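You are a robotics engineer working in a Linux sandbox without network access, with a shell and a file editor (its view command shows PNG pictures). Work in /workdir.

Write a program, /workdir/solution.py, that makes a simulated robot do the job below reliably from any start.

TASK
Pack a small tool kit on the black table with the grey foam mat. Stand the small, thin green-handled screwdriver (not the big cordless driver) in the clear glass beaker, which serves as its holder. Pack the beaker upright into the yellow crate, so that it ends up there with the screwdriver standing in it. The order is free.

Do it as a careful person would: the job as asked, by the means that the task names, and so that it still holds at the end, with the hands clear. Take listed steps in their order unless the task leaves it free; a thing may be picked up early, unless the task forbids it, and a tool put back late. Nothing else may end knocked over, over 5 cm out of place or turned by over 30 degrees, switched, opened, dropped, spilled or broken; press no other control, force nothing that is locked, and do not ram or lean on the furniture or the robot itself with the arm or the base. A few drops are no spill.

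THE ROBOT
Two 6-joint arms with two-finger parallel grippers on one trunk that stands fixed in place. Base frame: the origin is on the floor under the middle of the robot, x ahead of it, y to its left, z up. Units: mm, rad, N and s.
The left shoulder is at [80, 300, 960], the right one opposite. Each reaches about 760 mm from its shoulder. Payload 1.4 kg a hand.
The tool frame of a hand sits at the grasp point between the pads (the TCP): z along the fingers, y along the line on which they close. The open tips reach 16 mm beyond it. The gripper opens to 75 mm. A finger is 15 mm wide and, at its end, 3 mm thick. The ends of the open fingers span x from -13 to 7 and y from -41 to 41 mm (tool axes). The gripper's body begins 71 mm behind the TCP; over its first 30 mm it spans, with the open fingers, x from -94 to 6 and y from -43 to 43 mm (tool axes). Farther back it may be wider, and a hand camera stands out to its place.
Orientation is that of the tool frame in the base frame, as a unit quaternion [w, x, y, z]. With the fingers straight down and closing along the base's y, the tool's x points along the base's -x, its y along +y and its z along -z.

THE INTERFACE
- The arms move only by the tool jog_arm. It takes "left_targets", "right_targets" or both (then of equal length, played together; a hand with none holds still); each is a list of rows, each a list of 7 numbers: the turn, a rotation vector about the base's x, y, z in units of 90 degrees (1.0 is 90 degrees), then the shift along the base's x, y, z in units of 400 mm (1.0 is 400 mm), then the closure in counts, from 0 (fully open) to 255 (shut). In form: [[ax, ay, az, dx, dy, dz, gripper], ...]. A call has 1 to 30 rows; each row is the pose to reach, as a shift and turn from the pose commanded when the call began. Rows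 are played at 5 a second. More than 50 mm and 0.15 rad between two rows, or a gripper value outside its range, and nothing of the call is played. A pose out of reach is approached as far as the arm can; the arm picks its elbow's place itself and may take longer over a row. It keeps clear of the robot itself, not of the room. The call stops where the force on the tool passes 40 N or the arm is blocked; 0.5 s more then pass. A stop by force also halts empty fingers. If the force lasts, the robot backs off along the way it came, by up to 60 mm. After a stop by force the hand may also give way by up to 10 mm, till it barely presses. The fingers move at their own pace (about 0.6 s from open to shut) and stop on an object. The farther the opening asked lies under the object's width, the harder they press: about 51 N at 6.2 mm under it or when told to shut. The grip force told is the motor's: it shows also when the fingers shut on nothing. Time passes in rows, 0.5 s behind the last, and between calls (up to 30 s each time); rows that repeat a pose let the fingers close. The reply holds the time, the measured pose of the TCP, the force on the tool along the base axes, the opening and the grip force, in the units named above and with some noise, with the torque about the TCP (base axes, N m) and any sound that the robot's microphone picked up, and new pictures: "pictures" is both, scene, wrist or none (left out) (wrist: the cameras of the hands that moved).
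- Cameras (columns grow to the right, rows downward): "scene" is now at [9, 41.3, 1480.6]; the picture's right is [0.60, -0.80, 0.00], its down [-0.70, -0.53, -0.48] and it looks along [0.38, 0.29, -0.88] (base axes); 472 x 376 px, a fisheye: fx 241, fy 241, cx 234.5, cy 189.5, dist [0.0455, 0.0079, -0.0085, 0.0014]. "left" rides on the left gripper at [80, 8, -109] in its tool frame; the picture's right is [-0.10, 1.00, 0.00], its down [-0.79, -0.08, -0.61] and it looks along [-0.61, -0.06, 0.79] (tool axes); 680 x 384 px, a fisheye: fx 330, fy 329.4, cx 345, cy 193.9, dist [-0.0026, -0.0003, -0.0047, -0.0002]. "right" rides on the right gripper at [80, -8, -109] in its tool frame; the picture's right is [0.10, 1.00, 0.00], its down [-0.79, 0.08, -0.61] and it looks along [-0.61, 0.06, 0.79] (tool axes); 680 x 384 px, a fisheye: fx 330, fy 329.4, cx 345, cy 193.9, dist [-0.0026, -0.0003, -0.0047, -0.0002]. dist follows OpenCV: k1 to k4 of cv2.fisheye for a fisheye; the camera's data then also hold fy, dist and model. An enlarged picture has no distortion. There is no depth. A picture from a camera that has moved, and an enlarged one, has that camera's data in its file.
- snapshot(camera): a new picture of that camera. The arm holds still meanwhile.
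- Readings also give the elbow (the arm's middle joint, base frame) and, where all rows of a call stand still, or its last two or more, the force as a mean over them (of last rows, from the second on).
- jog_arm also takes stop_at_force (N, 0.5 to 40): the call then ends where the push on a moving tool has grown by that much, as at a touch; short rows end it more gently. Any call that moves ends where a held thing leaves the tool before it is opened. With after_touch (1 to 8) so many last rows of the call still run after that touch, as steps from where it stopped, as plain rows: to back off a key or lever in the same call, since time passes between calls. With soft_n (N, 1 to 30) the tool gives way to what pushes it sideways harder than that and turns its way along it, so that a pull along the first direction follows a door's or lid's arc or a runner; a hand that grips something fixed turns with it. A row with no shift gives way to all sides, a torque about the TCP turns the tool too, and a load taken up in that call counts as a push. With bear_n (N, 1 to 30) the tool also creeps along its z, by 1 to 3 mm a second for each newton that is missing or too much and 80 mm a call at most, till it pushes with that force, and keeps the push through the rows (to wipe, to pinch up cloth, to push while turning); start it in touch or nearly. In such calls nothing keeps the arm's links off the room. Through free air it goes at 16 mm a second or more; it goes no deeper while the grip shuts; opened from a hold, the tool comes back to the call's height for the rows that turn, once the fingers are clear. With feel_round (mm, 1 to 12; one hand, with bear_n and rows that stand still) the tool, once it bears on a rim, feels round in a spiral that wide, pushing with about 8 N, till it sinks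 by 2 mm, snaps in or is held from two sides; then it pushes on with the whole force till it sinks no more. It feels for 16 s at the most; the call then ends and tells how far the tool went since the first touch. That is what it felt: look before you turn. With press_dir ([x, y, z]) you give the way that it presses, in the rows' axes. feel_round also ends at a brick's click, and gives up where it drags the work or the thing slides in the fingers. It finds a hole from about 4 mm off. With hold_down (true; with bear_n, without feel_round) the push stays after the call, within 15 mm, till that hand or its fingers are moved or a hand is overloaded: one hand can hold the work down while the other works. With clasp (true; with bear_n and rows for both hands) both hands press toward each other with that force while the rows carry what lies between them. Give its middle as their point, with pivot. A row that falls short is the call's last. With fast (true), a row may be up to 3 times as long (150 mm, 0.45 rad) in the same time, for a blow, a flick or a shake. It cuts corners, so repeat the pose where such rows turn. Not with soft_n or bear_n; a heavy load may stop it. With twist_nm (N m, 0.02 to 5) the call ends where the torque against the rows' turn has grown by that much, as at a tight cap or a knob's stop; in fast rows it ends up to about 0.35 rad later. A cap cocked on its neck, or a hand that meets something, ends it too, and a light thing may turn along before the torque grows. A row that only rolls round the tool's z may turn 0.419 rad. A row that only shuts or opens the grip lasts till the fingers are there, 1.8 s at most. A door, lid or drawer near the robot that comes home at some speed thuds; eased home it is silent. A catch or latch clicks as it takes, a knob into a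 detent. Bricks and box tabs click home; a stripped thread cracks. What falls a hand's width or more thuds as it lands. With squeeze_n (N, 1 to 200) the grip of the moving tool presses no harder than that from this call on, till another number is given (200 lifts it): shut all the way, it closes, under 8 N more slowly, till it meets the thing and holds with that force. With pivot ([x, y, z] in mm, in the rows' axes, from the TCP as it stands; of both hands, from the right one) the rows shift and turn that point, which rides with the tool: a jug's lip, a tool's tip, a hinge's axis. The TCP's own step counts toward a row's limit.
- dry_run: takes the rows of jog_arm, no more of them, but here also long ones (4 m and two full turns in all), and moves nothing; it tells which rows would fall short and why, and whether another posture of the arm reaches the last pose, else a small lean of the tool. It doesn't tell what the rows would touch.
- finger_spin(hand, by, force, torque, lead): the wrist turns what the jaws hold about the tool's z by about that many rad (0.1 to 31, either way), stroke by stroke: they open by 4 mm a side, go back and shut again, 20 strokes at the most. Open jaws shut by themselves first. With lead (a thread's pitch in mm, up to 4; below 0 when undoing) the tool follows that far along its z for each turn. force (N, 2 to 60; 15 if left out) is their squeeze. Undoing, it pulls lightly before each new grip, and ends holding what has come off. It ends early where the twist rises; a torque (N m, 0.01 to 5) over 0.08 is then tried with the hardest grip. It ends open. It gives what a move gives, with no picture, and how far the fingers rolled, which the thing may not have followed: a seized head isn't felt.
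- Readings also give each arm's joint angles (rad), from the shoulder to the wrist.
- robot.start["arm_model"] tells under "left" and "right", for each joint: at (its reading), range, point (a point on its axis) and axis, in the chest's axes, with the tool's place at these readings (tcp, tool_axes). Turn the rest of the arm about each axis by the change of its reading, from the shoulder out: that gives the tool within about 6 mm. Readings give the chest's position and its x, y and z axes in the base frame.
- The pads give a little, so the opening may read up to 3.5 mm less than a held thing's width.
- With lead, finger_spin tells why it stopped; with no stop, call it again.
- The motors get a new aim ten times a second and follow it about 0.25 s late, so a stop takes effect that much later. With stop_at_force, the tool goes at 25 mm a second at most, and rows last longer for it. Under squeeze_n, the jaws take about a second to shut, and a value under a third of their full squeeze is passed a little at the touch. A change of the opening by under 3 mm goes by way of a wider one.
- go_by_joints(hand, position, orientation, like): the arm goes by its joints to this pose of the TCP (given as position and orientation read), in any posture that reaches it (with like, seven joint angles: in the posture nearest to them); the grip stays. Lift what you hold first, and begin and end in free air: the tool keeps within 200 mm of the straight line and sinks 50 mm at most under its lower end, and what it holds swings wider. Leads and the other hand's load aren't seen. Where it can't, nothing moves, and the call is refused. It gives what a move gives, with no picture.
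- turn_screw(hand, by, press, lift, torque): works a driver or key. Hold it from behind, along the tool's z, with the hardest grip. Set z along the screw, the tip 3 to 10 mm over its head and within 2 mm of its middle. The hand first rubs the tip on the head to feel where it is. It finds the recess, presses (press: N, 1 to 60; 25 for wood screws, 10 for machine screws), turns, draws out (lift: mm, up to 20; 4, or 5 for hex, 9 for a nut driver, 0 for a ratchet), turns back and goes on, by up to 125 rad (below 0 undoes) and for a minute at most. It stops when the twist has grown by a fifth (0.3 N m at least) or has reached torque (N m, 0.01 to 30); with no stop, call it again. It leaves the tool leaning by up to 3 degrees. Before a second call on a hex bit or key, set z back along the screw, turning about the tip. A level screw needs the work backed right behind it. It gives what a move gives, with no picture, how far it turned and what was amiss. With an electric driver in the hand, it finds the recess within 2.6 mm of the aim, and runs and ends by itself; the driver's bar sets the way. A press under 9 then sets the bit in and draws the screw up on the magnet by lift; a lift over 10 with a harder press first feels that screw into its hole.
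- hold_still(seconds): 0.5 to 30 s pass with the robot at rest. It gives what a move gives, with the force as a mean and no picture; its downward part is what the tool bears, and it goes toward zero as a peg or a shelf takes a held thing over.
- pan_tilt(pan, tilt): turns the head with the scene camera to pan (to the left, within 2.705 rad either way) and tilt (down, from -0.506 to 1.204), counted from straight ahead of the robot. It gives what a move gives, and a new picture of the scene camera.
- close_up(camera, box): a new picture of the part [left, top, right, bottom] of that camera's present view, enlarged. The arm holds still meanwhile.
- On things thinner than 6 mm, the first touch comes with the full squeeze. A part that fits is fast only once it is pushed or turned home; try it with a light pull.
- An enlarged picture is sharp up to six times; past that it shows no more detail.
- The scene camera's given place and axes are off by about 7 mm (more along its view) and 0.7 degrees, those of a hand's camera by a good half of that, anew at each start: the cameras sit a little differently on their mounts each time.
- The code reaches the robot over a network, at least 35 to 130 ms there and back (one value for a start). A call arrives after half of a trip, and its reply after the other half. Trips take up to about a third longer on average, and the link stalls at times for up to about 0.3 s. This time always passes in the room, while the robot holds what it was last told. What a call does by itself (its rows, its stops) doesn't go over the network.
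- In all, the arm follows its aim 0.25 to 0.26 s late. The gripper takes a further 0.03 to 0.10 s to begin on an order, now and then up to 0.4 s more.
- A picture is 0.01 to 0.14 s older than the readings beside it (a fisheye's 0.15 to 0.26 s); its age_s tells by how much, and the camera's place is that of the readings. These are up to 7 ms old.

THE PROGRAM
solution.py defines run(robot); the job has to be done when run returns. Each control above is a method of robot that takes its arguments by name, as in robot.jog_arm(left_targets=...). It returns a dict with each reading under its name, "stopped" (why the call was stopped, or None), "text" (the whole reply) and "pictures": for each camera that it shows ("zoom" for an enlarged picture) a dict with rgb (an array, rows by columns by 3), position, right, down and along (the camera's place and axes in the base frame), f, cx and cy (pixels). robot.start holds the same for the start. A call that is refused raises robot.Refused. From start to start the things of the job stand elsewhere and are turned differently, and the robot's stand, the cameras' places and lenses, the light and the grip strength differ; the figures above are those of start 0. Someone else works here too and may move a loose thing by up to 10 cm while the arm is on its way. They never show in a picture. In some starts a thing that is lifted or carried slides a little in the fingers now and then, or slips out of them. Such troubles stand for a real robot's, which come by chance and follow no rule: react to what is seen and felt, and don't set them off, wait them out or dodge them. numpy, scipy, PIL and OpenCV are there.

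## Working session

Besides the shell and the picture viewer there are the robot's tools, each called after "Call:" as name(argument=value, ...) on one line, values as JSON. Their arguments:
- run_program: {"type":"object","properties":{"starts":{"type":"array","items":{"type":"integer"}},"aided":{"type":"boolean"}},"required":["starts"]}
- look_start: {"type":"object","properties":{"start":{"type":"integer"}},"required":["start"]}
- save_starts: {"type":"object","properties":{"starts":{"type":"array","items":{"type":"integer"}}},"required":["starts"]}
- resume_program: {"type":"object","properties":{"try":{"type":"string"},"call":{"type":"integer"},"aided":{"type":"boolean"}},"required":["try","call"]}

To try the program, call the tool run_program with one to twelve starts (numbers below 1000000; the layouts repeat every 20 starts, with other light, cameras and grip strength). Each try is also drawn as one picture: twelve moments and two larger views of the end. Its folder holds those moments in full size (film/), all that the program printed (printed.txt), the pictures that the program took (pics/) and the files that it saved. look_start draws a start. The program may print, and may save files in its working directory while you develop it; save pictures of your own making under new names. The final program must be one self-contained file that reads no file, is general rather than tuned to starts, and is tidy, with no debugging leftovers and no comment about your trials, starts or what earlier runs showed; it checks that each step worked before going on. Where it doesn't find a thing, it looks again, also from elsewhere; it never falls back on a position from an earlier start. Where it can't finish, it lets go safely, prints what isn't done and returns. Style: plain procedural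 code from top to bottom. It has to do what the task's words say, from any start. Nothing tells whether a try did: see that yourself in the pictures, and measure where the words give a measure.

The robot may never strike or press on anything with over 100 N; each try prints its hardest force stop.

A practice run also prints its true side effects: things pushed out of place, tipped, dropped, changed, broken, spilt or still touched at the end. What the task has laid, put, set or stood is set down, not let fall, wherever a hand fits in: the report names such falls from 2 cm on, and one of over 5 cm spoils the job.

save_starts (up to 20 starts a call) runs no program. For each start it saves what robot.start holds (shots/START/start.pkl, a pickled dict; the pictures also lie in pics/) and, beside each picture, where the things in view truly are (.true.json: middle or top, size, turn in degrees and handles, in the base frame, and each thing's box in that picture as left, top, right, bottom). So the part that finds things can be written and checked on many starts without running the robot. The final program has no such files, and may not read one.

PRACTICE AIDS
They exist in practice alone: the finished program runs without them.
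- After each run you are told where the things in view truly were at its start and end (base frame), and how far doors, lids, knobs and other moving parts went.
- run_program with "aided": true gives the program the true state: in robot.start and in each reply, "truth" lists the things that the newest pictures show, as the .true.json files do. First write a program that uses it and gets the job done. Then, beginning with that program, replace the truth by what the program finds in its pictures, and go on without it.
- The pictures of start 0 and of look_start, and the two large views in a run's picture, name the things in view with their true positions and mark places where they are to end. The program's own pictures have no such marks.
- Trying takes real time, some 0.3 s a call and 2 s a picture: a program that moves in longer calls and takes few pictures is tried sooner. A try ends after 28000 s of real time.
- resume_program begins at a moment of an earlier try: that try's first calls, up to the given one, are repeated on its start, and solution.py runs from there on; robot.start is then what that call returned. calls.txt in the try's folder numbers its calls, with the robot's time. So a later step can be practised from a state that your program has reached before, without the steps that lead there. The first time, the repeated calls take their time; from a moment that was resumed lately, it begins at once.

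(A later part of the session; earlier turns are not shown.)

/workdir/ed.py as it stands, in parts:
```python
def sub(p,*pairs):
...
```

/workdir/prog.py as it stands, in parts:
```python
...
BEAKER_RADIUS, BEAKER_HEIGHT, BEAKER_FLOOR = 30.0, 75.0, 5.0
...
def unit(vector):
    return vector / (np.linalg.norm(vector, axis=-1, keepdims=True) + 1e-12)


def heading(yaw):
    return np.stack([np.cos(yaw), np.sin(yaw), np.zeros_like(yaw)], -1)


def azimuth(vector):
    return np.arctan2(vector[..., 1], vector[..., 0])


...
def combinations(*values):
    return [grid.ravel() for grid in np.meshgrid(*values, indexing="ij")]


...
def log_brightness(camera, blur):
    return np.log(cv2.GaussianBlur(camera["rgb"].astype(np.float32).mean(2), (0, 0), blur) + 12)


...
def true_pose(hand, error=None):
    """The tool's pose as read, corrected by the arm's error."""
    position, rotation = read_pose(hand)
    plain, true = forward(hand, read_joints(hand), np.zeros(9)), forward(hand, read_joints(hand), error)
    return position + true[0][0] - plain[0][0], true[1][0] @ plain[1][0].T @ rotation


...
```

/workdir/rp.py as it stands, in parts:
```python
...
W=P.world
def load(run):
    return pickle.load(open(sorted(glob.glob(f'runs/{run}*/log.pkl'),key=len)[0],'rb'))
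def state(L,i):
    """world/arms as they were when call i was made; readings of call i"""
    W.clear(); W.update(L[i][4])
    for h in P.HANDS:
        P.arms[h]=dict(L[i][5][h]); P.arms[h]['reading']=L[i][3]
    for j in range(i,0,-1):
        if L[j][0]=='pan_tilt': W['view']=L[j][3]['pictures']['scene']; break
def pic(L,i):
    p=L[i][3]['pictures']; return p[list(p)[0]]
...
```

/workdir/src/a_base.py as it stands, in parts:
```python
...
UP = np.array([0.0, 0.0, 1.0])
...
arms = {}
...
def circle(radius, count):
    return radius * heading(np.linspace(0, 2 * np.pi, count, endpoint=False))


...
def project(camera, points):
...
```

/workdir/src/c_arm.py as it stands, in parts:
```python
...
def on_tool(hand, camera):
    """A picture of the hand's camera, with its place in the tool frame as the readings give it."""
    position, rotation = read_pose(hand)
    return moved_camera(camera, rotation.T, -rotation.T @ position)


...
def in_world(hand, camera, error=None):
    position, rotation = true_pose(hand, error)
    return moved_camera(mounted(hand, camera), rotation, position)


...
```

```bash
cd /workdir && cat src/e_act.py src/z_dev.py; cat rp.py o7.py ed.py tl.py tr.sh
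```

```text
# ---------------------------------------------------------------- the steps

def hover(robot, hand, position, rotation, above):
    """Travel to so many mm over a pose."""
    travel(robot, hand, inverse(hand, position + above * UP, rotation)[0][0])
    settle(robot, hand, position + above * UP, rotation, 3.0)


def lift(robot, hand, by):
    position, rotation = true_pose(hand)
    move_straight(robot, hand, position + by * UP, rotation)


def touch_down(robot, hand, position, rotation):
    """Lower the hand to a pose at which it or its load meets the ground, and on in short steps till it rests.

    Returns how far above that pose it came to rest."""
    move_straight(robot, hand, position + 3 * UP, rotation, pace=5.0, stop_at_force=GUARD)
    height, stalls = true_pose(hand)[0][2] - position[2], 0
    while stalls < (1 if height < 6 else 2) and height > -10:
        jog(robot, hand, np.outer([0.5, 1, 1], [0, 0, 0, 0, 0, -3.5 / 400]))
        before, height = height, true_pose(hand)[0][2] - position[2]
        stalls = stalls + 1 if before - height < 1.2 else 0
    return height


def let_go(robot, hand, opening):
    arms[hand]["held"] = None
    set_opening(robot, hand, opening)
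    lift(robot, hand, 45)


def grip(robot, hand, name, narrowest, widest, opening):
    """Shut the fingers on a thing; if the width is not that thing's, open them again and give it up."""
    width = set_opening(robot, hand, 0.0, squeeze_n=SQUEEZE)
    if not narrowest < width < widest:
        let_go(robot, hand, opening)
        raise Trouble(f"the fingers missed the {name}")
    arms[hand]["held"] = held = dict(name=name, width=width, opening=opening, origin=true_pose(hand))
    return held


def check_beaker(robot):
    """With a hand over the beaker, make sure that it still stands where it was seen."""
    foot, score = beaker_near(robot, world["beaker"], 7)
    expect(score > 0.2, "the beaker was moved")
    if score > 0.4:
        world["beaker"] = foot


def take_beaker(robot):
    """Grasp the beaker by its upper part. Returns the hand that holds it."""
    hand = None
    while hand is None or not arms[hand]["sighted"]:
        if hand:
            get_bearings(robot, hand)
        hand, yaw, lean = plan_beaker()
    set_opening(robot, hand, FULL_OPENING)
    hover(robot, hand, *beaker_grasps(world["beaker"], yaw, lean), 60.0)
    camera = hand_picture(robot, hand)
    fit_mount(hand, camera)
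    sight_crate(hand, camera)
    position, rotation = beaker_grasps(world["beaker"], yaw, lean)
    settle(robot, hand, position + 48 * UP, rotation)
    expect(crate_agreement(robot)[1] < 0.3, "the crate was moved")
    check_beaker(robot)
    position, rotation = beaker_grasps(world["beaker"], yaw, lean)
    move_straight(robot, hand, position, rotation, pace=5.0, stop_at_force=GUARD)
    expect(true_pose(hand)[0][2] - position[2] < 16, "a finger met the beaker's rim")
    settle(robot, hand, position, rotation, 2.5)
    held = grip(robot, hand, "beaker", 52, 64, FULL_OPENING)
    position, rotation = true_pose(hand)
    foot = rotation.T @ (world["beaker"] - position) * [1, 0, 1]
    held.update(foot=foot, points=foot + circle(BEAKER_RADIUS, 12) @ rotation,
                lean=np.arctan2(-rotation[2, 0], -rotation[2, 2]))
    return hand


def set_beaker(robot, hand):
    """Set the held beaker down in the middle of the crate."""
    held, floor = arms[hand]["held"], world["crate"] + CRATE_WALL * UP
    yaws, merits = rate_beaker_grasps(hand, floor, np.array([held["lean"]]))
    if merits[0] < -12:
        put_back(robot, hand)
        raise Trouble("the crate is out of reach with this grasp")
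    rotation = attitude(yaws[0], held["lean"])
    position = floor - rotation @ held["foot"]
    travel(robot, hand, inverse(hand, position, rotation)[0][0], descend=False)
    settle(robot, hand, position + (SAFE_HEIGHT - 5) * UP, rotation, 2.5)
    expect(crate_stayed(robot), "the crate was moved")
    move_straight(robot, hand, position + 20 * UP, rotation, pace=8.0, stop_at_force=GUARD)
    expect(touch_down(robot, hand, position, rotation) < 30, "the beaker did not go into the crate")
    let_go(robot, hand, FULL_OPENING)


def take_driver(robot):
    """Pinch the lying screwdriver. Returns the hand that holds it."""
    hand, grasp, spot = plan_driver()
    get_bearings(robot, hand)

    def pose(driver):
        positions, rotations = driver_grasps(*driver, *np.array(grasp)[:, None])
        return positions[0], rotations[0]

    set_opening(robot, hand, NARROW_OPENING)
    hover(robot, hand, *pose(world["driver"]), 42.0)
    camera = hand_picture(robot, hand)
    expect(crate_agreement(robot)[1] < 0.3, "the crate was moved")
    sight_crate(hand, camera)
    driver = lying_driver(in_world(hand, camera), world["driver"][0], 22.0)
    expect(driver and driver[1] @ world["driver"][1] > 0.95, "the screwdriver was moved")
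    position, rotation = pose(driver)
    settle(robot, hand, position + 24 * UP, rotation)
    expect(touch_down(robot, hand, position, rotation) < 9.5, "the fingers did not get down beside the screwdriver")
    held = grip(robot, hand, "screwdriver", 8, 17, NARROW_OPENING)
    reached, rotation = true_pose(hand)
    middle, axis = in_hand(*driver, np.r_[reached[:2], position[2]], rotation)
    middle, axis = middle * [1, 0, 1], unit(axis * [1, 0, 1])
    held.update(middle=middle, axis=axis, points=middle + np.outer([-TO_END, TO_TIP], axis), spot=spot)
    lift(robot, hand, 25)
    return hand


def lay_driver(robot, hand):
    """Lay the held screwdriver on its spot, ready for the grasp that stands it up."""
    held = arms[hand]["held"]
    middle, axis, bank = held["spot"]
    facing = np.sign(held["axis"][0])
    rotation = attitude(azimuth(-facing * axis), np.arctan2(-facing * held["axis"][2], facing * held["axis"][0]), bank)
    position = middle - rotation @ held["middle"]
    hover(robot, hand, position, rotation, 24.0)
    expect(touch_down(robot, hand, position, rotation) < 18, "the screwdriver did not get down to the table")
    let_go(robot, hand, NARROW_OPENING)


def insert_driver(robot, hand):
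    """Lower the held screwdriver, tip down, into the beaker and let go just over its floor."""
    held = arms[hand]["held"]

    def pose():
        positions, rotations, merit = rate_insertions(hand, held["middle"], held["axis"])
        if merit.max() < -10:
            put_back(robot, hand)
            raise Trouble("the beaker is out of reach with this grasp")
        return positions[merit.argmax()], rotations[merit.argmax()]

    position, rotation = pose()
    travel(robot, hand, inverse(hand, position, rotation)[0][0], descend=False)
    settle(robot, hand, position + 88 * UP, rotation, 2.5)
    camera = hand_picture(robot, hand)
    check_beaker(robot)
    sight_crate(hand, camera)
    position, rotation = pose()
    settle(robot, hand, position + 82 * UP, rotation, 2.5)
    move_straight(robot, hand, position + 25 * UP, rotation, pace=6.0, stop_at_force=GUARD)
    sight_crate(hand, hand_picture(robot, hand))
    move_straight(robot, hand, position, rotation, pace=5.0, stop_at_force=GUARD)
    expect(true_pose(hand)[0][2] - position[2] < 14, "the screwdriver did not go into the beaker")
    let_go(robot, hand, NARROW_OPENING)


def put_back(robot, hand):
    """Set what the hand holds down where it was taken."""
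    held = arms[hand]["held"]
    hover(robot, hand, *held["origin"], 25.0)
    touch_down(robot, hand, *held["origin"])
    let_go(robot, hand, held["opening"])


def locate_beaker(robot):
    def find(camera):
        foot, score = beaker_candidates(camera, world["crate"], 250, 1.0, 1)[0]
        return foot if score > 0.4 and outside_crate(foot) > 0 else None

    foot = find_beaker(robot)
    world["beaker"] = search_by_hand(robot, find) if foot is None else foot
    expect(world["beaker"] is not None, "no upright beaker was found")


def locate_driver(robot, wide):
    level = world["crate"] + HANDLE_RADIUS * UP
    world["driver"] = find_driver(robot, wide) or search_by_hand(robot, lambda camera: lying_driver(camera, level, 300))
    expect(world["driver"], "the screwdriver was not found")


def work(robot):
    """Look at the table and do the one step that is due. Returns True once the job is seen to be done."""
    for hand in HANDS:
        park(robot, hand)
    expect(("crate" in world and refind_crate(robot)) or find_crate(robot), "the yellow crate was not found")
    hand = next((hand for hand in HANDS if arms[hand]["held"]), None)
    if hand is None:
        wide = scene_close_up(robot, world["crate"], 112)
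        map_table(wide)
        locate_beaker(robot)
        world["packed"] = outside_crate(world["beaker"]) < 0
        if not world["packed"]:
            hand = take_beaker(robot)
        elif driver_stands_in_beaker(robot):
            return True
        else:
            locate_driver(robot, wide)
            hand = take_driver(robot)
    elif world["packed"]:
        world["beaker"] = find_beaker(robot)
        if world["beaker"] is None:
            put_back(robot, hand)
            raise Trouble("no upright beaker was found")
    if not world["packed"]:
        set_beaker(robot, hand)
    elif arms[hand]["held"]["spot"]:
        lay_driver(robot, hand)
    else:
        insert_driver(robot, hand)
    return False


def run(robot):
    world.clear()
    world.update(mat=BENCH_HEIGHT, stops=[], packed=False)
    for hand in HANDS:
        set_up_arm(robot.start, hand)
    troubles = []
    for _ in range(ROUNDS):
        try:
            if work(robot):
                print("Done: the beaker is upright in the crate, and the screwdriver stands in it.")
                return
        except (Trouble, robot.Refused) as trouble:
            print(f"Trouble: {trouble}.")
            troubles.append(str(trouble))
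            if troubles.count(str(trouble)) == 4:
                break
    for hand in HANDS * 2:
        try:
            if arms[hand]["held"]:
                put_back(robot, hand)
            park(robot, hand)
        except (Trouble, robot.Refused) as trouble:
            print(f"Trouble while letting go: {trouble}.")
    print("Not done: " + ("" if world["packed"] else "the beaker was not seen upright in the crate, and ")
          + "the screwdriver was not seen standing in the beaker.")


# ======== development wrapper
import pickle, time, functools, traceback, copy
np.set_printoptions(precision=1, suppress=True, linewidth=200)
LOG = []; TRACE = []; STACK = []; NOW = {'t': 0, 'truth': None}
def _short(v):
    if isinstance(v, dict): return '{..}'
    if isinstance(v, (tuple, list)): return '(' + ','.join(_short(x) for x in v) + ')'
    if isinstance(v, np.ndarray): return np.array2string(v, precision=2 if np.abs(v).max(initial=0) < 7 else 1, separator=',').replace(' ', '') if v.size <= 6 else f'<{v.shape}>'
    if isinstance(v, (float, np.floating)): return f'{v:.2f}'
    if isinstance(v, Proxy): return ''
    if callable(v): return getattr(v, '__name__', '?')
    return str(v)
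def _tr(s): TRACE.append(f"{NOW['t']:6.1f} " + '  ' * len(STACK) + s)
class Proxy:
    def __init__(s, r): s.r = r; s.start = r.start; s.Refused = r.Refused; LOG.append(('start', [], {}, r.start, None, None))
    def __getattr__(s, n):
        def f(**kw):
            r = getattr(s.r, n)(**kw)
            LOG.append((n, list(STACK), kw, r, {k: v for k, v in world.items() if k not in ('view', 'clutter')}, {h: {k: copy.copy(v) for k, v in a.items() if k != 'reading'} for h, a in arms.items()}))
            NOW['t'] = r.get('time_s', NOW['t'])
            extra = [l for l in r['text'].split('\n') if not l.startswith(('left_', 'right_', 'time_s', 'chest', 'head')) and 'joints allow' not in l and 'times; it has' not in l and l.strip()]
            if n == 'jog_arm':
                h = 'left' if 'left_targets' in kw else 'right'; old = arms[h]['reading']; arms[h]['reading'] = r
                _tr(f"#{len(LOG)-1} jog {h[0]} n={len(kw[h+'_targets'])} d={_short(np.array(kw[h+'_targets'][-1][3:6])*400)} -> {_short(true_pose(h)[0])} F={r[h+'_contact_force']} w={r[h+'_grip_width']} g={r[h+'_gripper_force']} {r['stopped'] or ''} {extra or ''}")
                arms[h]['reading'] = old
            else: _tr(f"#{len(LOG)-1} {n} {kw.get('camera','')} {extra or ''}")
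            return r
        return f
def _wrap(name):
    g = globals()[name]
    @functools.wraps(g)
    def f(*a, **k):
        i = len(TRACE); _tr(f"{name}({','.join(_short(x) for x in a)})"); STACK.append(name); t0 = time.process_time()
        try: r = g(*a, **k)
        except Trouble as t: TRACE[i] += f' !! {t}'; raise
        finally: STACK.pop()
        more = ''
        if name == 'sight_crate': e = arms[a[0]]['error']; more = f" err {np.degrees(e[:6])} {e[6:]} tcp {true_pose(a[0])[0]-read_pose(a[0])[0]}"
        if name == 'fit_mount': more = f" {arms[a[0]]['mount']} {arms[a[0]]['mount_score']:.2f}"
        if name == 'map_table': more = f" edge {world['edge']} yaw {np.degrees(world['edge_yaw']):.0f} strip {world['strip_width']} sides {world['sides']}"
        if name in ('find_crate', 'refind_crate') and r: more = f" {world['crate']} {np.degrees(world['crate_yaw']):.1f}"
        dt = time.process_time() - t0
        TRACE[i] += f" => {_short(r)}{more}" + (f" [{dt:.1f}s]" if dt > 1.5 else '')
        return r
    globals()[name] = f
WRAP = 'find_crate refind_crate crate_agreement map_table find_beaker beaker_near lying_driver find_driver driver_stands_in_beaker sight_crate fit_mount get_bearings plan_beaker plan_driver take_beaker set_beaker take_driver lay_driver insert_driver work touch_down settle park travel let_go put_back search_by_hand check_beaker held_driver held_beaker'.split()
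for _n in WRAP:
    if _n in globals(): _wrap(_n)
_run = run
def run(robot):
    try: _run(Proxy(robot))
    except Exception: print(traceback.format_exc()[-900:])
    pickle.dump(LOG, open('log.pkl', 'wb')); open('trace.txt', 'w').write('\n'.join(TRACE) + '\n')
import pickle,glob,numpy as np,cv2,sys,copy
import prog as P
from xlib import truth
np.set_printoptions(precision=1,suppress=True,linewidth=200)
W=P.world
def load(run):
    return pickle.load(open(sorted(glob.glob(f'runs/{run}*/log.pkl'),key=len)[0],'rb'))
def state(L,i):
    """world/arms as they were when call i was made; readings of call i"""
    W.clear(); W.update(L[i][4])
    for h in P.HANDS:
        P.arms[h]=dict(L[i][5][h]); P.arms[h]['reading']=L[i][3]
    for j in range(i,0,-1):
        if L[j][0]=='pan_tilt': W['view']=L[j][3]['pictures']['scene']; break
def pic(L,i):
    p=L[i][3]['pictures']; return p[list(p)[0]]
def save(L,idx,out='pics/m.png',cols=2,scale=1.0,size=(680,384)):
    ims=[]
    for i in idx:
        im=pic(L,i)['rgb'][...,::-1].copy(); s=min(size[0]/im.shape[1],size[1]/im.shape[0]); im=cv2.resize(im,None,fx=s,fy=s,interpolation=cv2.INTER_AREA)
        c=np.zeros((size[1],size[0],3),np.uint8); c[:im.shape[0],:im.shape[1]]=im[:size[1],:size[0]]; cv2.putText(c,str(i),(5,20),0,.7,(0,255,255),2); ims.append(c)
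    while len(ims)%cols: ims.append(ims[0]*0)
    cv2.imwrite(out,cv2.resize(np.vstack([np.hstack(ims[k:k+cols]) for k in range(0,len(ims),cols)]),None,fx=scale,fy=scale))
if __name__=='__main__':
    L=load(sys.argv[1]); save(L,[int(a) for a in sys.argv[3:]],cols=int(sys.argv[2]))
from rp import *
from prog import *
def beaker_by_hand(camera, foot, gap=3.5, blur=1.0, parts=False):
    shifts = np.stack(combinations(np.arange(-8, 8.1, 1), np.arange(-8, 8.1, 1), np.arange(-4, 4.1, 1)), -1)
    sight = (foot - camera["position"]) * [1, 1, 0]
    graze = azimuth(-sight) + np.array([1, -1]) * np.arccos((BEAKER_RADIUS - 1) / max(np.linalg.norm(sight), 40))
    rim = circle(BEAKER_RADIUS - 1, 36)
    walls = ((BEAKER_RADIUS - 1) * heading(graze)[:, None] + np.linspace(12, 70, 12)[:, None] * UP).reshape(-1, 3)
    points = foot + np.vstack([rim + BEAKER_HEIGHT * UP, walls])
    ways = np.vstack([np.cross(UP, unit(rim)), np.tile(UP, (len(walls), 1))])
    normals = unit(project(camera, points + 0.1 * ways) - project(camera, points))[:, ::-1] * [1, -1]
    pixels = project(camera, points + shifts[:, None])
    image = log_brightness(camera, blur)
    left, line, right = (cv2.remap(image, (pixels + side * normals).astype(np.float32), None, cv2.INTER_LINEAR, borderValue=np.nan) for side in (-gap, 0, gap))
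    ridge = np.maximum(np.minimum(left, right) - line, line - np.maximum(left, right))
    seen = np.isfinite(ridge)
    scores = np.nansum(np.clip(ridge / 0.05, -0.3, 1), 1) / np.maximum(seen.sum(1), 30)
    return shifts[scores.argmax()], scores.max()
if __name__=='__main__':
  for f in sorted(glob.glob('runs/0[01][09]_*')):
    L=load(f[5:]); s=f[5:]
    for i,e in list(enumerate(L)):
        if e[0]=='snapshot' and e[1][-1] in('take_beaker','pack_beaker') and not (f[5:8]=='009' and sum(x[0]=='snapshot' and x[1][-1]=='pack_beaker' for x in L[:i])):
            state(L,i); h=e[2]['camera']; P.arms[h].update({k:L[i+1][5][h][k] for k in('error','mount')}); cam=in_world(h,on_tool(h,pic(L,i)))
            a=beaker_by_hand(cam,W['beaker']); side=P.true_pose(h)[1][:,1]*[1,1,0]
            s+=f" | {a[0].astype(int)} {a[1]:.2f} g5 {beaker_by_hand(cam,W['beaker'],5,1.5)[1]:.2f} off {max(beaker_by_hand(cam,W['beaker']+k*side)[1] for k in (-22,22)):.2f}"
    print(s[:150])
def sub(p,*pairs):
    s=open(p).read()
    for a,b in pairs:
        if isinstance(a,tuple):
            i=s.index(a[0]); j=s.index(a[1],i) if a[1] else len(s); s=s[:i]+b+s[j:]
        else:
            assert a in s,a; s=s.replace(a,b)
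    open(p,'w').write(s)
"""timeline of true moves of the three things in a run"""
from rp import *
for run in sys.argv[1:]:
  for f in sorted(glob.glob(f'runs/{run}*/log.pkl')):
    L=pickle.load(open(f,'rb')); print(f); last={}
    for i,e in enumerate(L):
        for t in e[3].get('truth') or []:
            if t['name'] in ('trim screwdriver','glass beaker','yellow crate') and 'centre' in t:
                c=np.array(t['centre'])
                if t['name'] not in last or np.abs(c-last[t['name']]).max()>1.5:
                    if t['name'] in last: print('  ',i,'/'.join(e[1][-2:]),t['name'][-6:],c,t.get('yaw'))
                    last[t['name']]=c
#!/bin/bash
# tr.sh run from-pattern nlines
grep -vE "park\(|travel\(|close_up|snapshot|get_bear" runs/$1*/trace.txt | awk "/$2/{n=1} n" | head -${3:-60} | sed 's/<(3, 3)>//; s/{..},*//; s/  */ /g' | cut -c1-170
```

```bash
cd /workdir && python3 - <<'E'
from ed import sub
sub('rp.py',("P.arms[h]=dict(L[i][5][h]); P.arms[h]['reading']=L[i][3]","""P.arms[h]=dict(L[i][5][h]); j=i
        while h+'_position' not in L[j][3]: j-=1
        P.arms[h]['reading']=L[j][3]"""))
E
ls runs; timeout 500 python3 o7.py
```

```text
002_start1
003_start0
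004_start0
005_start1
005_start13
005_start18
005_start2
005_start4
005_start9
006_start2
007_start2
008_start2
009_start1
009_start13
009_start18
009_start4
009_start7
009_start9
010_start0
010_start10
010_start11
010_start13
010_start3
010_start5
010_start6
010_start8
009_start1 | [2 0 1] 0.44 g5 0.52 off 0.39
009_start13 | [-3  0  2] 0.41 g5 0.42 off 0.40
009_start18 | [ 6 -1 -3] 0.56 g5 0.77 off 0.13
009_start4 | [-1 -3  1] 0.55 g5 0.48 off 0.51
009_start7 | [-2 -2  0] 0.45 g5 0.53 off 0.34
009_start9 | [ 8 -1 -2] 0.39 g5 0.54 off 0.33
010_start0 | [ 1 -1 -1] 0.57 g5 0.58 off 0.23
010_start10 | [6 3 1] 0.68 g5 0.61 off 0.38 | [-1  3  2] 0.69 g5 0.68 off 0.42 | [7 4 0] 0.66 g5 0.54 off 0.42 | [7 6 0] 0.56 g5 0.54 off 0.37
010_start11 | [0 6 2] 0.25 g5 0.32 off 0.33 | [4 1 0] 0.59 g5 0.59 off 0.36
010_start13 | [ 8 -3 -2] 0.38 g5 0.38 off 0.46
010_start3 | [ 2 -1 -1] 0.53 g5 0.55 off 0.34
010_start5 | [ 1 -7 -3] 0.36 g5 0.31 off 0.39 | [-1 -2  0] 0.57 g5 0.64 off 0.29
010_start6 | [ 5 -4 -1] 0.72 g5 0.67 off 0.32
010_start8 | [ 7 -7  4] 0.26 g5 0.24 off 0.35 | [ 2 -5 -1] 0.77 g5 0.74 off 0.44
```

```bash
cd /workdir && cat > o8.py <<'E'
from o7 import *
ims=[]
for run in ('010_start10','010_start13','009_start9','010_start5','009_start1','010_start11'):
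    L=load(run)
    for i,e in list(enumerate(L)):
        if e[0]=='snapshot' and e[1][-1] in('take_beaker','pack_beaker'):
            state(L,i); h=e[2]['camera']; P.arms[h].update({k:L[i+1][5][h][k] for k in('error','mount')}); cam=in_world(h,on_tool(h,pic(L,i)))
            im=cam['rgb'][...,::-1].copy()
            for z in (5,75):
                for p in project(cam,circle(30,24)+W['beaker']+z*UP): cv2.circle(im,tuple(p.round().astype(int)),1,(0,0,255),-1)
            cv2.putText(im,run,(5,20),0,.6,(0,255,255),2)
            ims.append(im); break
cv2.imwrite('pics/m.png',np.vstack([np.hstack(ims[k:k+2]) for k in (0,2,4)]))
E
python3 o8.py
```

```text
(no output)
```

View /workdir/pics/m.png

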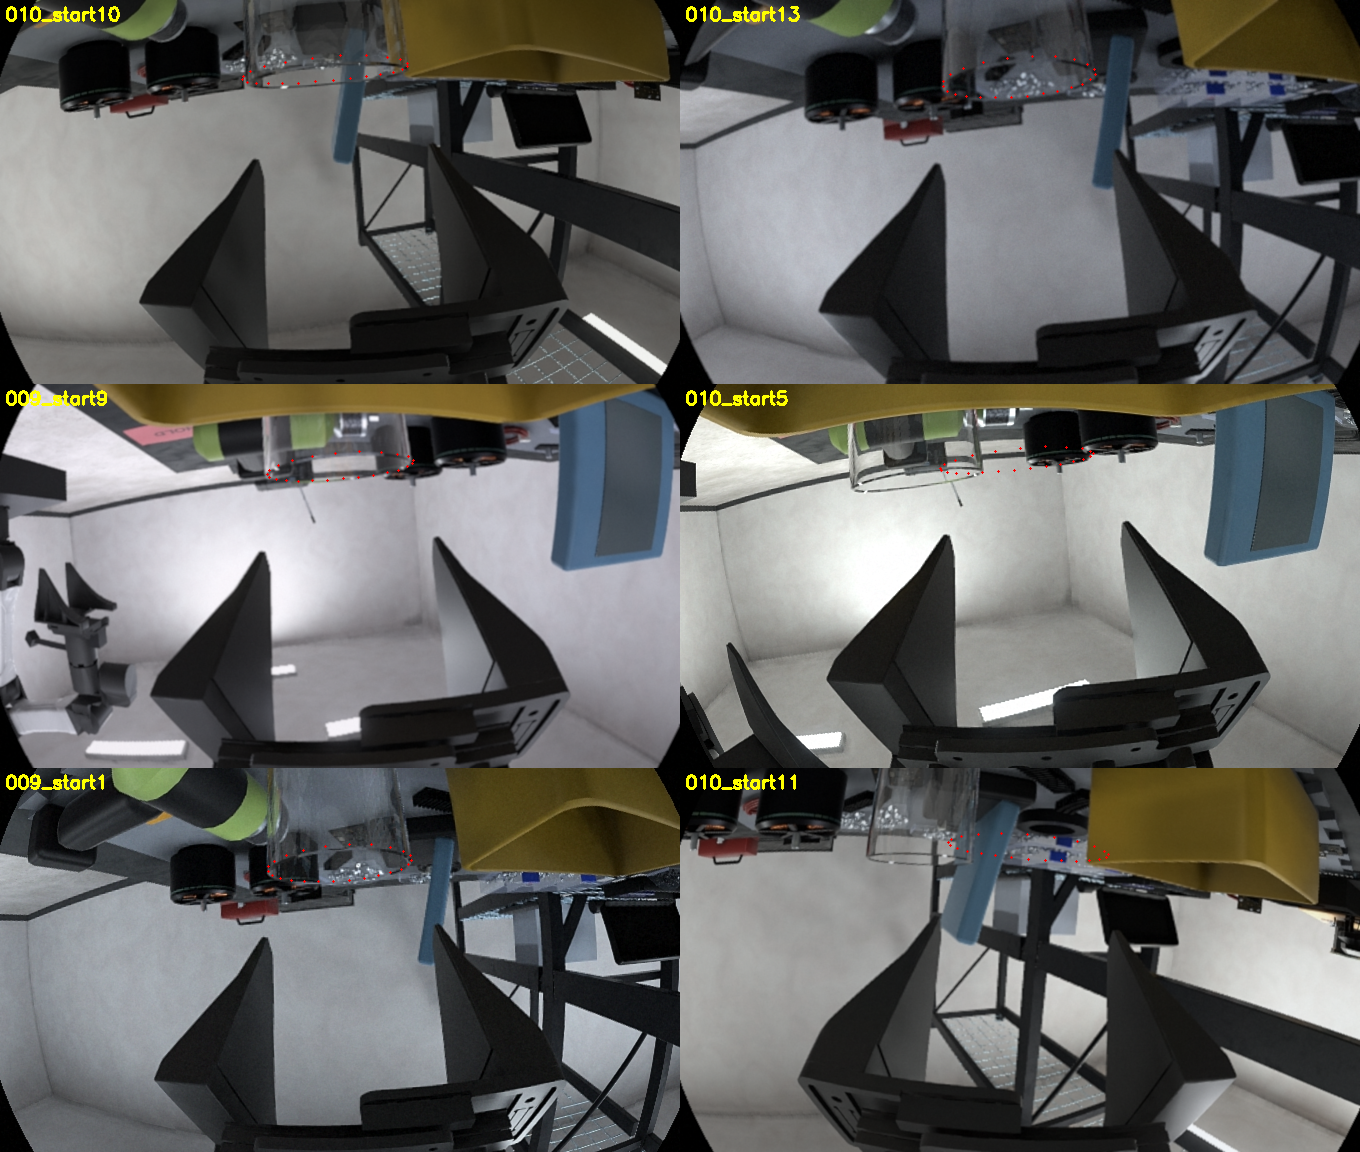

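```bash
cd /workdir && cat > o9.py <<'E'
from rp import *
from prog import *
def score(camera, foot, shifts, blur=0.8, pool=1.6, eps=0.012, mode=0):
    sight = (foot - camera["position"]) * [1, 1, 0]
    graze = azimuth(-sight) + np.array([1, -1]) * np.arccos((BEAKER_RADIUS - 1) / max(np.linalg.norm(sight), 40))
    rim = circle(BEAKER_RADIUS - 1, 48)
    walls = ((BEAKER_RADIUS - 1) * heading(graze)[:, None] + np.linspace(12, 72, 16)[:, None] * UP).reshape(-1, 3)
    points = foot + np.vstack([rim + BEAKER_HEIGHT * UP, walls])
    ways = np.vstack([np.cross(UP, unit(rim)), np.tile(UP, (len(walls), 1))])
    pixels = project(camera, points + shifts[:, None])
    tangent = project(camera, points + 0.1 * ways + shifts[:, None]) - pixels
    tangent = unit(tangent[...,0] + 1j*tangent[...,1] ) if 0 else np.exp(2j*np.arctan2(tangent[...,1],tangent[...,0]))
    down, right = np.gradient(log_brightness(camera, blur))
    pooled = lambda a: cv2.GaussianBlur(a, (0,0), pool)
    norm = pooled(down**2+right**2)+eps**2
    c, s = pooled(down**2-right**2)/norm, pooled(-2*down*right)/norm
    C, S = (cv2.remap(a, pixels.astype(np.float32), None, cv2.INTER_LINEAR, borderValue=np.nan) for a in (c,s))
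    v = C*tangent.real+S*tangent.imag
    seen=np.isfinite(v)
    r=np.nansum(v[:,:48],1)/np.maximum(seen[:,:48].sum(1),30); w1=np.nansum(v[:,48:64],1)/np.maximum(seen[:,48:64].sum(1),5); w2=np.nansum(v[:,64:],1)/np.maximum(seen[:,64:].sum(1),5)
    return 0.6*r+0.2*w1+0.2*w2
if __name__=='__main__':
  sh=np.stack(combinations(np.arange(-8, 8.1, 1), np.arange(-8, 8.1, 1), np.arange(-4, 4.1, 1)), -1)
  for f in sorted(glob.glob('runs/0[01][09]_*')):
    L=load(f[5:]); s=f[5:]
    for i,e in list(enumerate(L)):
        if e[0]=='snapshot' and e[1][-1] in('take_beaker','pack_beaker') and not (f[5:8]=='009' and sum(x[0]=='snapshot' and x[1][-1]=='pack_beaker' for x in L[:i])):
            state(L,i); h=e[2]['camera']; P.arms[h].update({k:L[i+1][5][h][k] for k in('error','mount')}); cam=in_world(h,on_tool(h,pic(L,i)))
            side=P.true_pose(h)[1][:,1]*[1,1,0]; fw=np.cross(side,UP)
            s+=' |'
            for kw in (dict(),dict(pool=1.0,blur=0.6,eps=0.02)):
                a=score(cam,W['beaker'],sh,**kw)
                s+=f" {sh[a.argmax()].astype(int)} {a.max():.2f}/{max(score(cam,W['beaker']+k,sh,**kw).max() for k in (-24*side,24*side,40*side,-40*side,30*fw,-30*fw)):.2f}"
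    print(s[:200])
E
timeout 500 python3 o9.py
```

```text
009_start1 | [ 1 -1  1] 0.63/0.47 [ 1 -1  1] 0.62/0.44
009_start13 | [ 4 -1  0] 0.65/0.51 [-2 -1  2] 0.65/0.45
009_start18 | [-1 -1  2] 0.83/0.40 [ 0 -1  2] 0.84/0.34
009_start4 | [-3 -2  2] 0.71/0.62 [-3 -2  2] 0.72/0.61
009_start7 | [ 0 -3  0] 0.67/0.44 [ 0 -3  0] 0.65/0.41
009_start9 | [-1  0  0] 0.55/0.43 [-2  3  1] 0.58/0.44
010_start0 | [0 0 0] 0.69/0.38 [ 1 -1  0] 0.69/0.37
010_start10 | [8 2 1] 0.66/0.61 [8 2 1] 0.66/0.60 | [8 3 0] 0.72/0.68 [8 3 1] 0.71/0.67 | [2 2 1] 0.63/0.59 [7 2 0] 0.62/0.59 | [8 4 0] 0.66/0.61 [8 3 0] 0.67/0.62
010_start11 | [ 5 -4  2] 0.33/0.40 [ 6 -4  2] 0.35/0.42 | [7 1 0] 0.68/0.59 [6 1 0] 0.69/0.58
010_start13 | [1 0 1] 0.67/0.47 [-3  0  2] 0.67/0.41
010_start3 | [-2 -1  2] 0.71/0.44 [-2 -1  2] 0.70/0.42
010_start5 | [-6  5  2] 0.38/0.49 [-6  4  2] 0.37/0.52 | [-4  2  2] 0.77/0.46 [-4  2  2] 0.79/0.47
010_start6 | [ 4 -4 -1] 0.76/0.48 [ 3 -4 -1] 0.77/0.45
010_start8 | [-8 -8  4] 0.28/0.43 [-8 -8  4] 0.27/0.40 | [-4  0  1] 0.68/0.47 [-3 -1  1] 0.69/0.43
```

```bash
cd /workdir && cp -r src src_v010 && ls *.py && cat xlib.py | head -40 && ls shots | head -30 | tr '\n' ' ' && python3 - <<'E'
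from rp import *
L=load('010_start0'); state(L,len(L)-1)
for h in P.HANDS: print(P.arms[h]['range'].T, P.arms[h]['at'])
print([ (t['name']) for t in L[0][3]['truth']])
E
```

```text
ed.py
f1.py
f2.py
f3.py
f4.py
g1.py
kin.py
mont.py
o1.py
o2.py
o3.py
o4.py
o5.py
o6.py
o7.py
o8.py
o9.py
ov.py
prog.py
rp.py
solution.py
t1.py
t2.py
t3.py
t4.py
tl.py
vis.py
x1.py
x2.py
xlib.py
import numpy as np, pickle, cv2
from scipy.spatial.transform import Rotation as Rot
np.set_printoptions(precision=2,suppress=True,linewidth=200)
def rot(v): return Rot.from_rotvec(v).as_matrix()
DOWN=np.diag([-1.,1,-1])
def pose(yaw,lean,roll=0,side=0):
    r=np.radians
    return rot([0,0,r(yaw)])@rot([r(side),0,0])@rot([0,-r(lean),0])@DOWN@rot([0,0,r(roll)])
LOG=[]; VERB=0
S={}
def rd(r,h):
    q=r[h+'_orientation']
    return np.array(r[h+'_position']),Rot.from_quat([q[1],q[2],q[3],q[0]]).as_matrix()
def note(tag,r):
    LOG.append((tag,r))
    if 'left_position' in r: S['r']=r
    return r
def init(robot):
    note('start',robot.start)
    for h in ('left','right'):
        S[h]=rd(robot.start,h); S[h+'g']=0
def move(robot,h,p,R,g=None,step=30,hold=0,tag='move',fromread=False,**kw):
    p0,R0=rd(S['r'],h) if fromread else S[h]
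    if g is None: g=S[h+'g']
    d=np.array(p,float)-p0; w=Rot.from_matrix(R@R0.T).as_rotvec()
    n=int(min(28,max(1,np.ceil(np.linalg.norm(d)/step),np.ceil(np.linalg.norm(w)/0.12))))
    rows=[list(np.r_[w*k/n/(np.pi/2),d*k/n/400,g]) for k in range(1,n+1)]
    rows+=[rows[-1]]*hold
    r=note(tag,robot.jog_arm(**{h+'_targets':[[float(x) for x in a] for a in rows]},**kw))
    S[h]=(S[h][0]+d,rot(w)@S[h][1]); S[h+'g']=g
    pm,Rm=rd(r,h)
    if VERB: print(tag,h,'to',np.array(p),'err',pm-p,np.degrees(Rot.from_matrix(Rm@R.T).as_rotvec()),'F',r[h+'_contact_force'],'w',r[h+'_grip_width'],r[h+'_gripper_force'],'stop',r['stopped'],'t',r['time_s'])
    extra=[l for l in r['text'].split('\n') if not l.startswith(('left_','right_','time_s','chest','head'))]
    extra=[l for l in extra if "joints allow" not in l]
    if extra: print('   ',extra)
    return r
def proj(c,P):
    d=np.atleast_2d(P)-c['position']; x,y,z=d@c['right'],d@c['down'],d@c['along']
    if c.get('model')=='fisheye':
        r=np.hypot(x,y)+1e-9; t=np.arctan2(r,z); k=c['dist']
0 1 10 11 12 13 14 15 16 17 18 19 2 3 4 5 6 7 8 9 [[-2.6 -1.5  0.  -1.5  0.  -2.1]
 [ 3.   2.1  3.1  1.5  3.1  2.1]] [-0.   0.5  1.6  1.   1.6 -0. ]
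[[-2.6 -1.5  0.  -1.5  0.  -2.1]
 [ 3.   2.1  3.1  1.5  3.1  2.1]] [-0.   0.5  1.6  1.   1.6 -0. ]
['trim screwdriver', 'glass beaker', 'yellow crate', 'square sensor board', 'red tag', 'video transmitter board', 'yellow crate', 'cordless driver', 'medium heat sink', 'driver chuck', 'foam insert', 'long camera bracket', 'large motor', 'long heat sink', 'hardware bag', 'open foam box']
```

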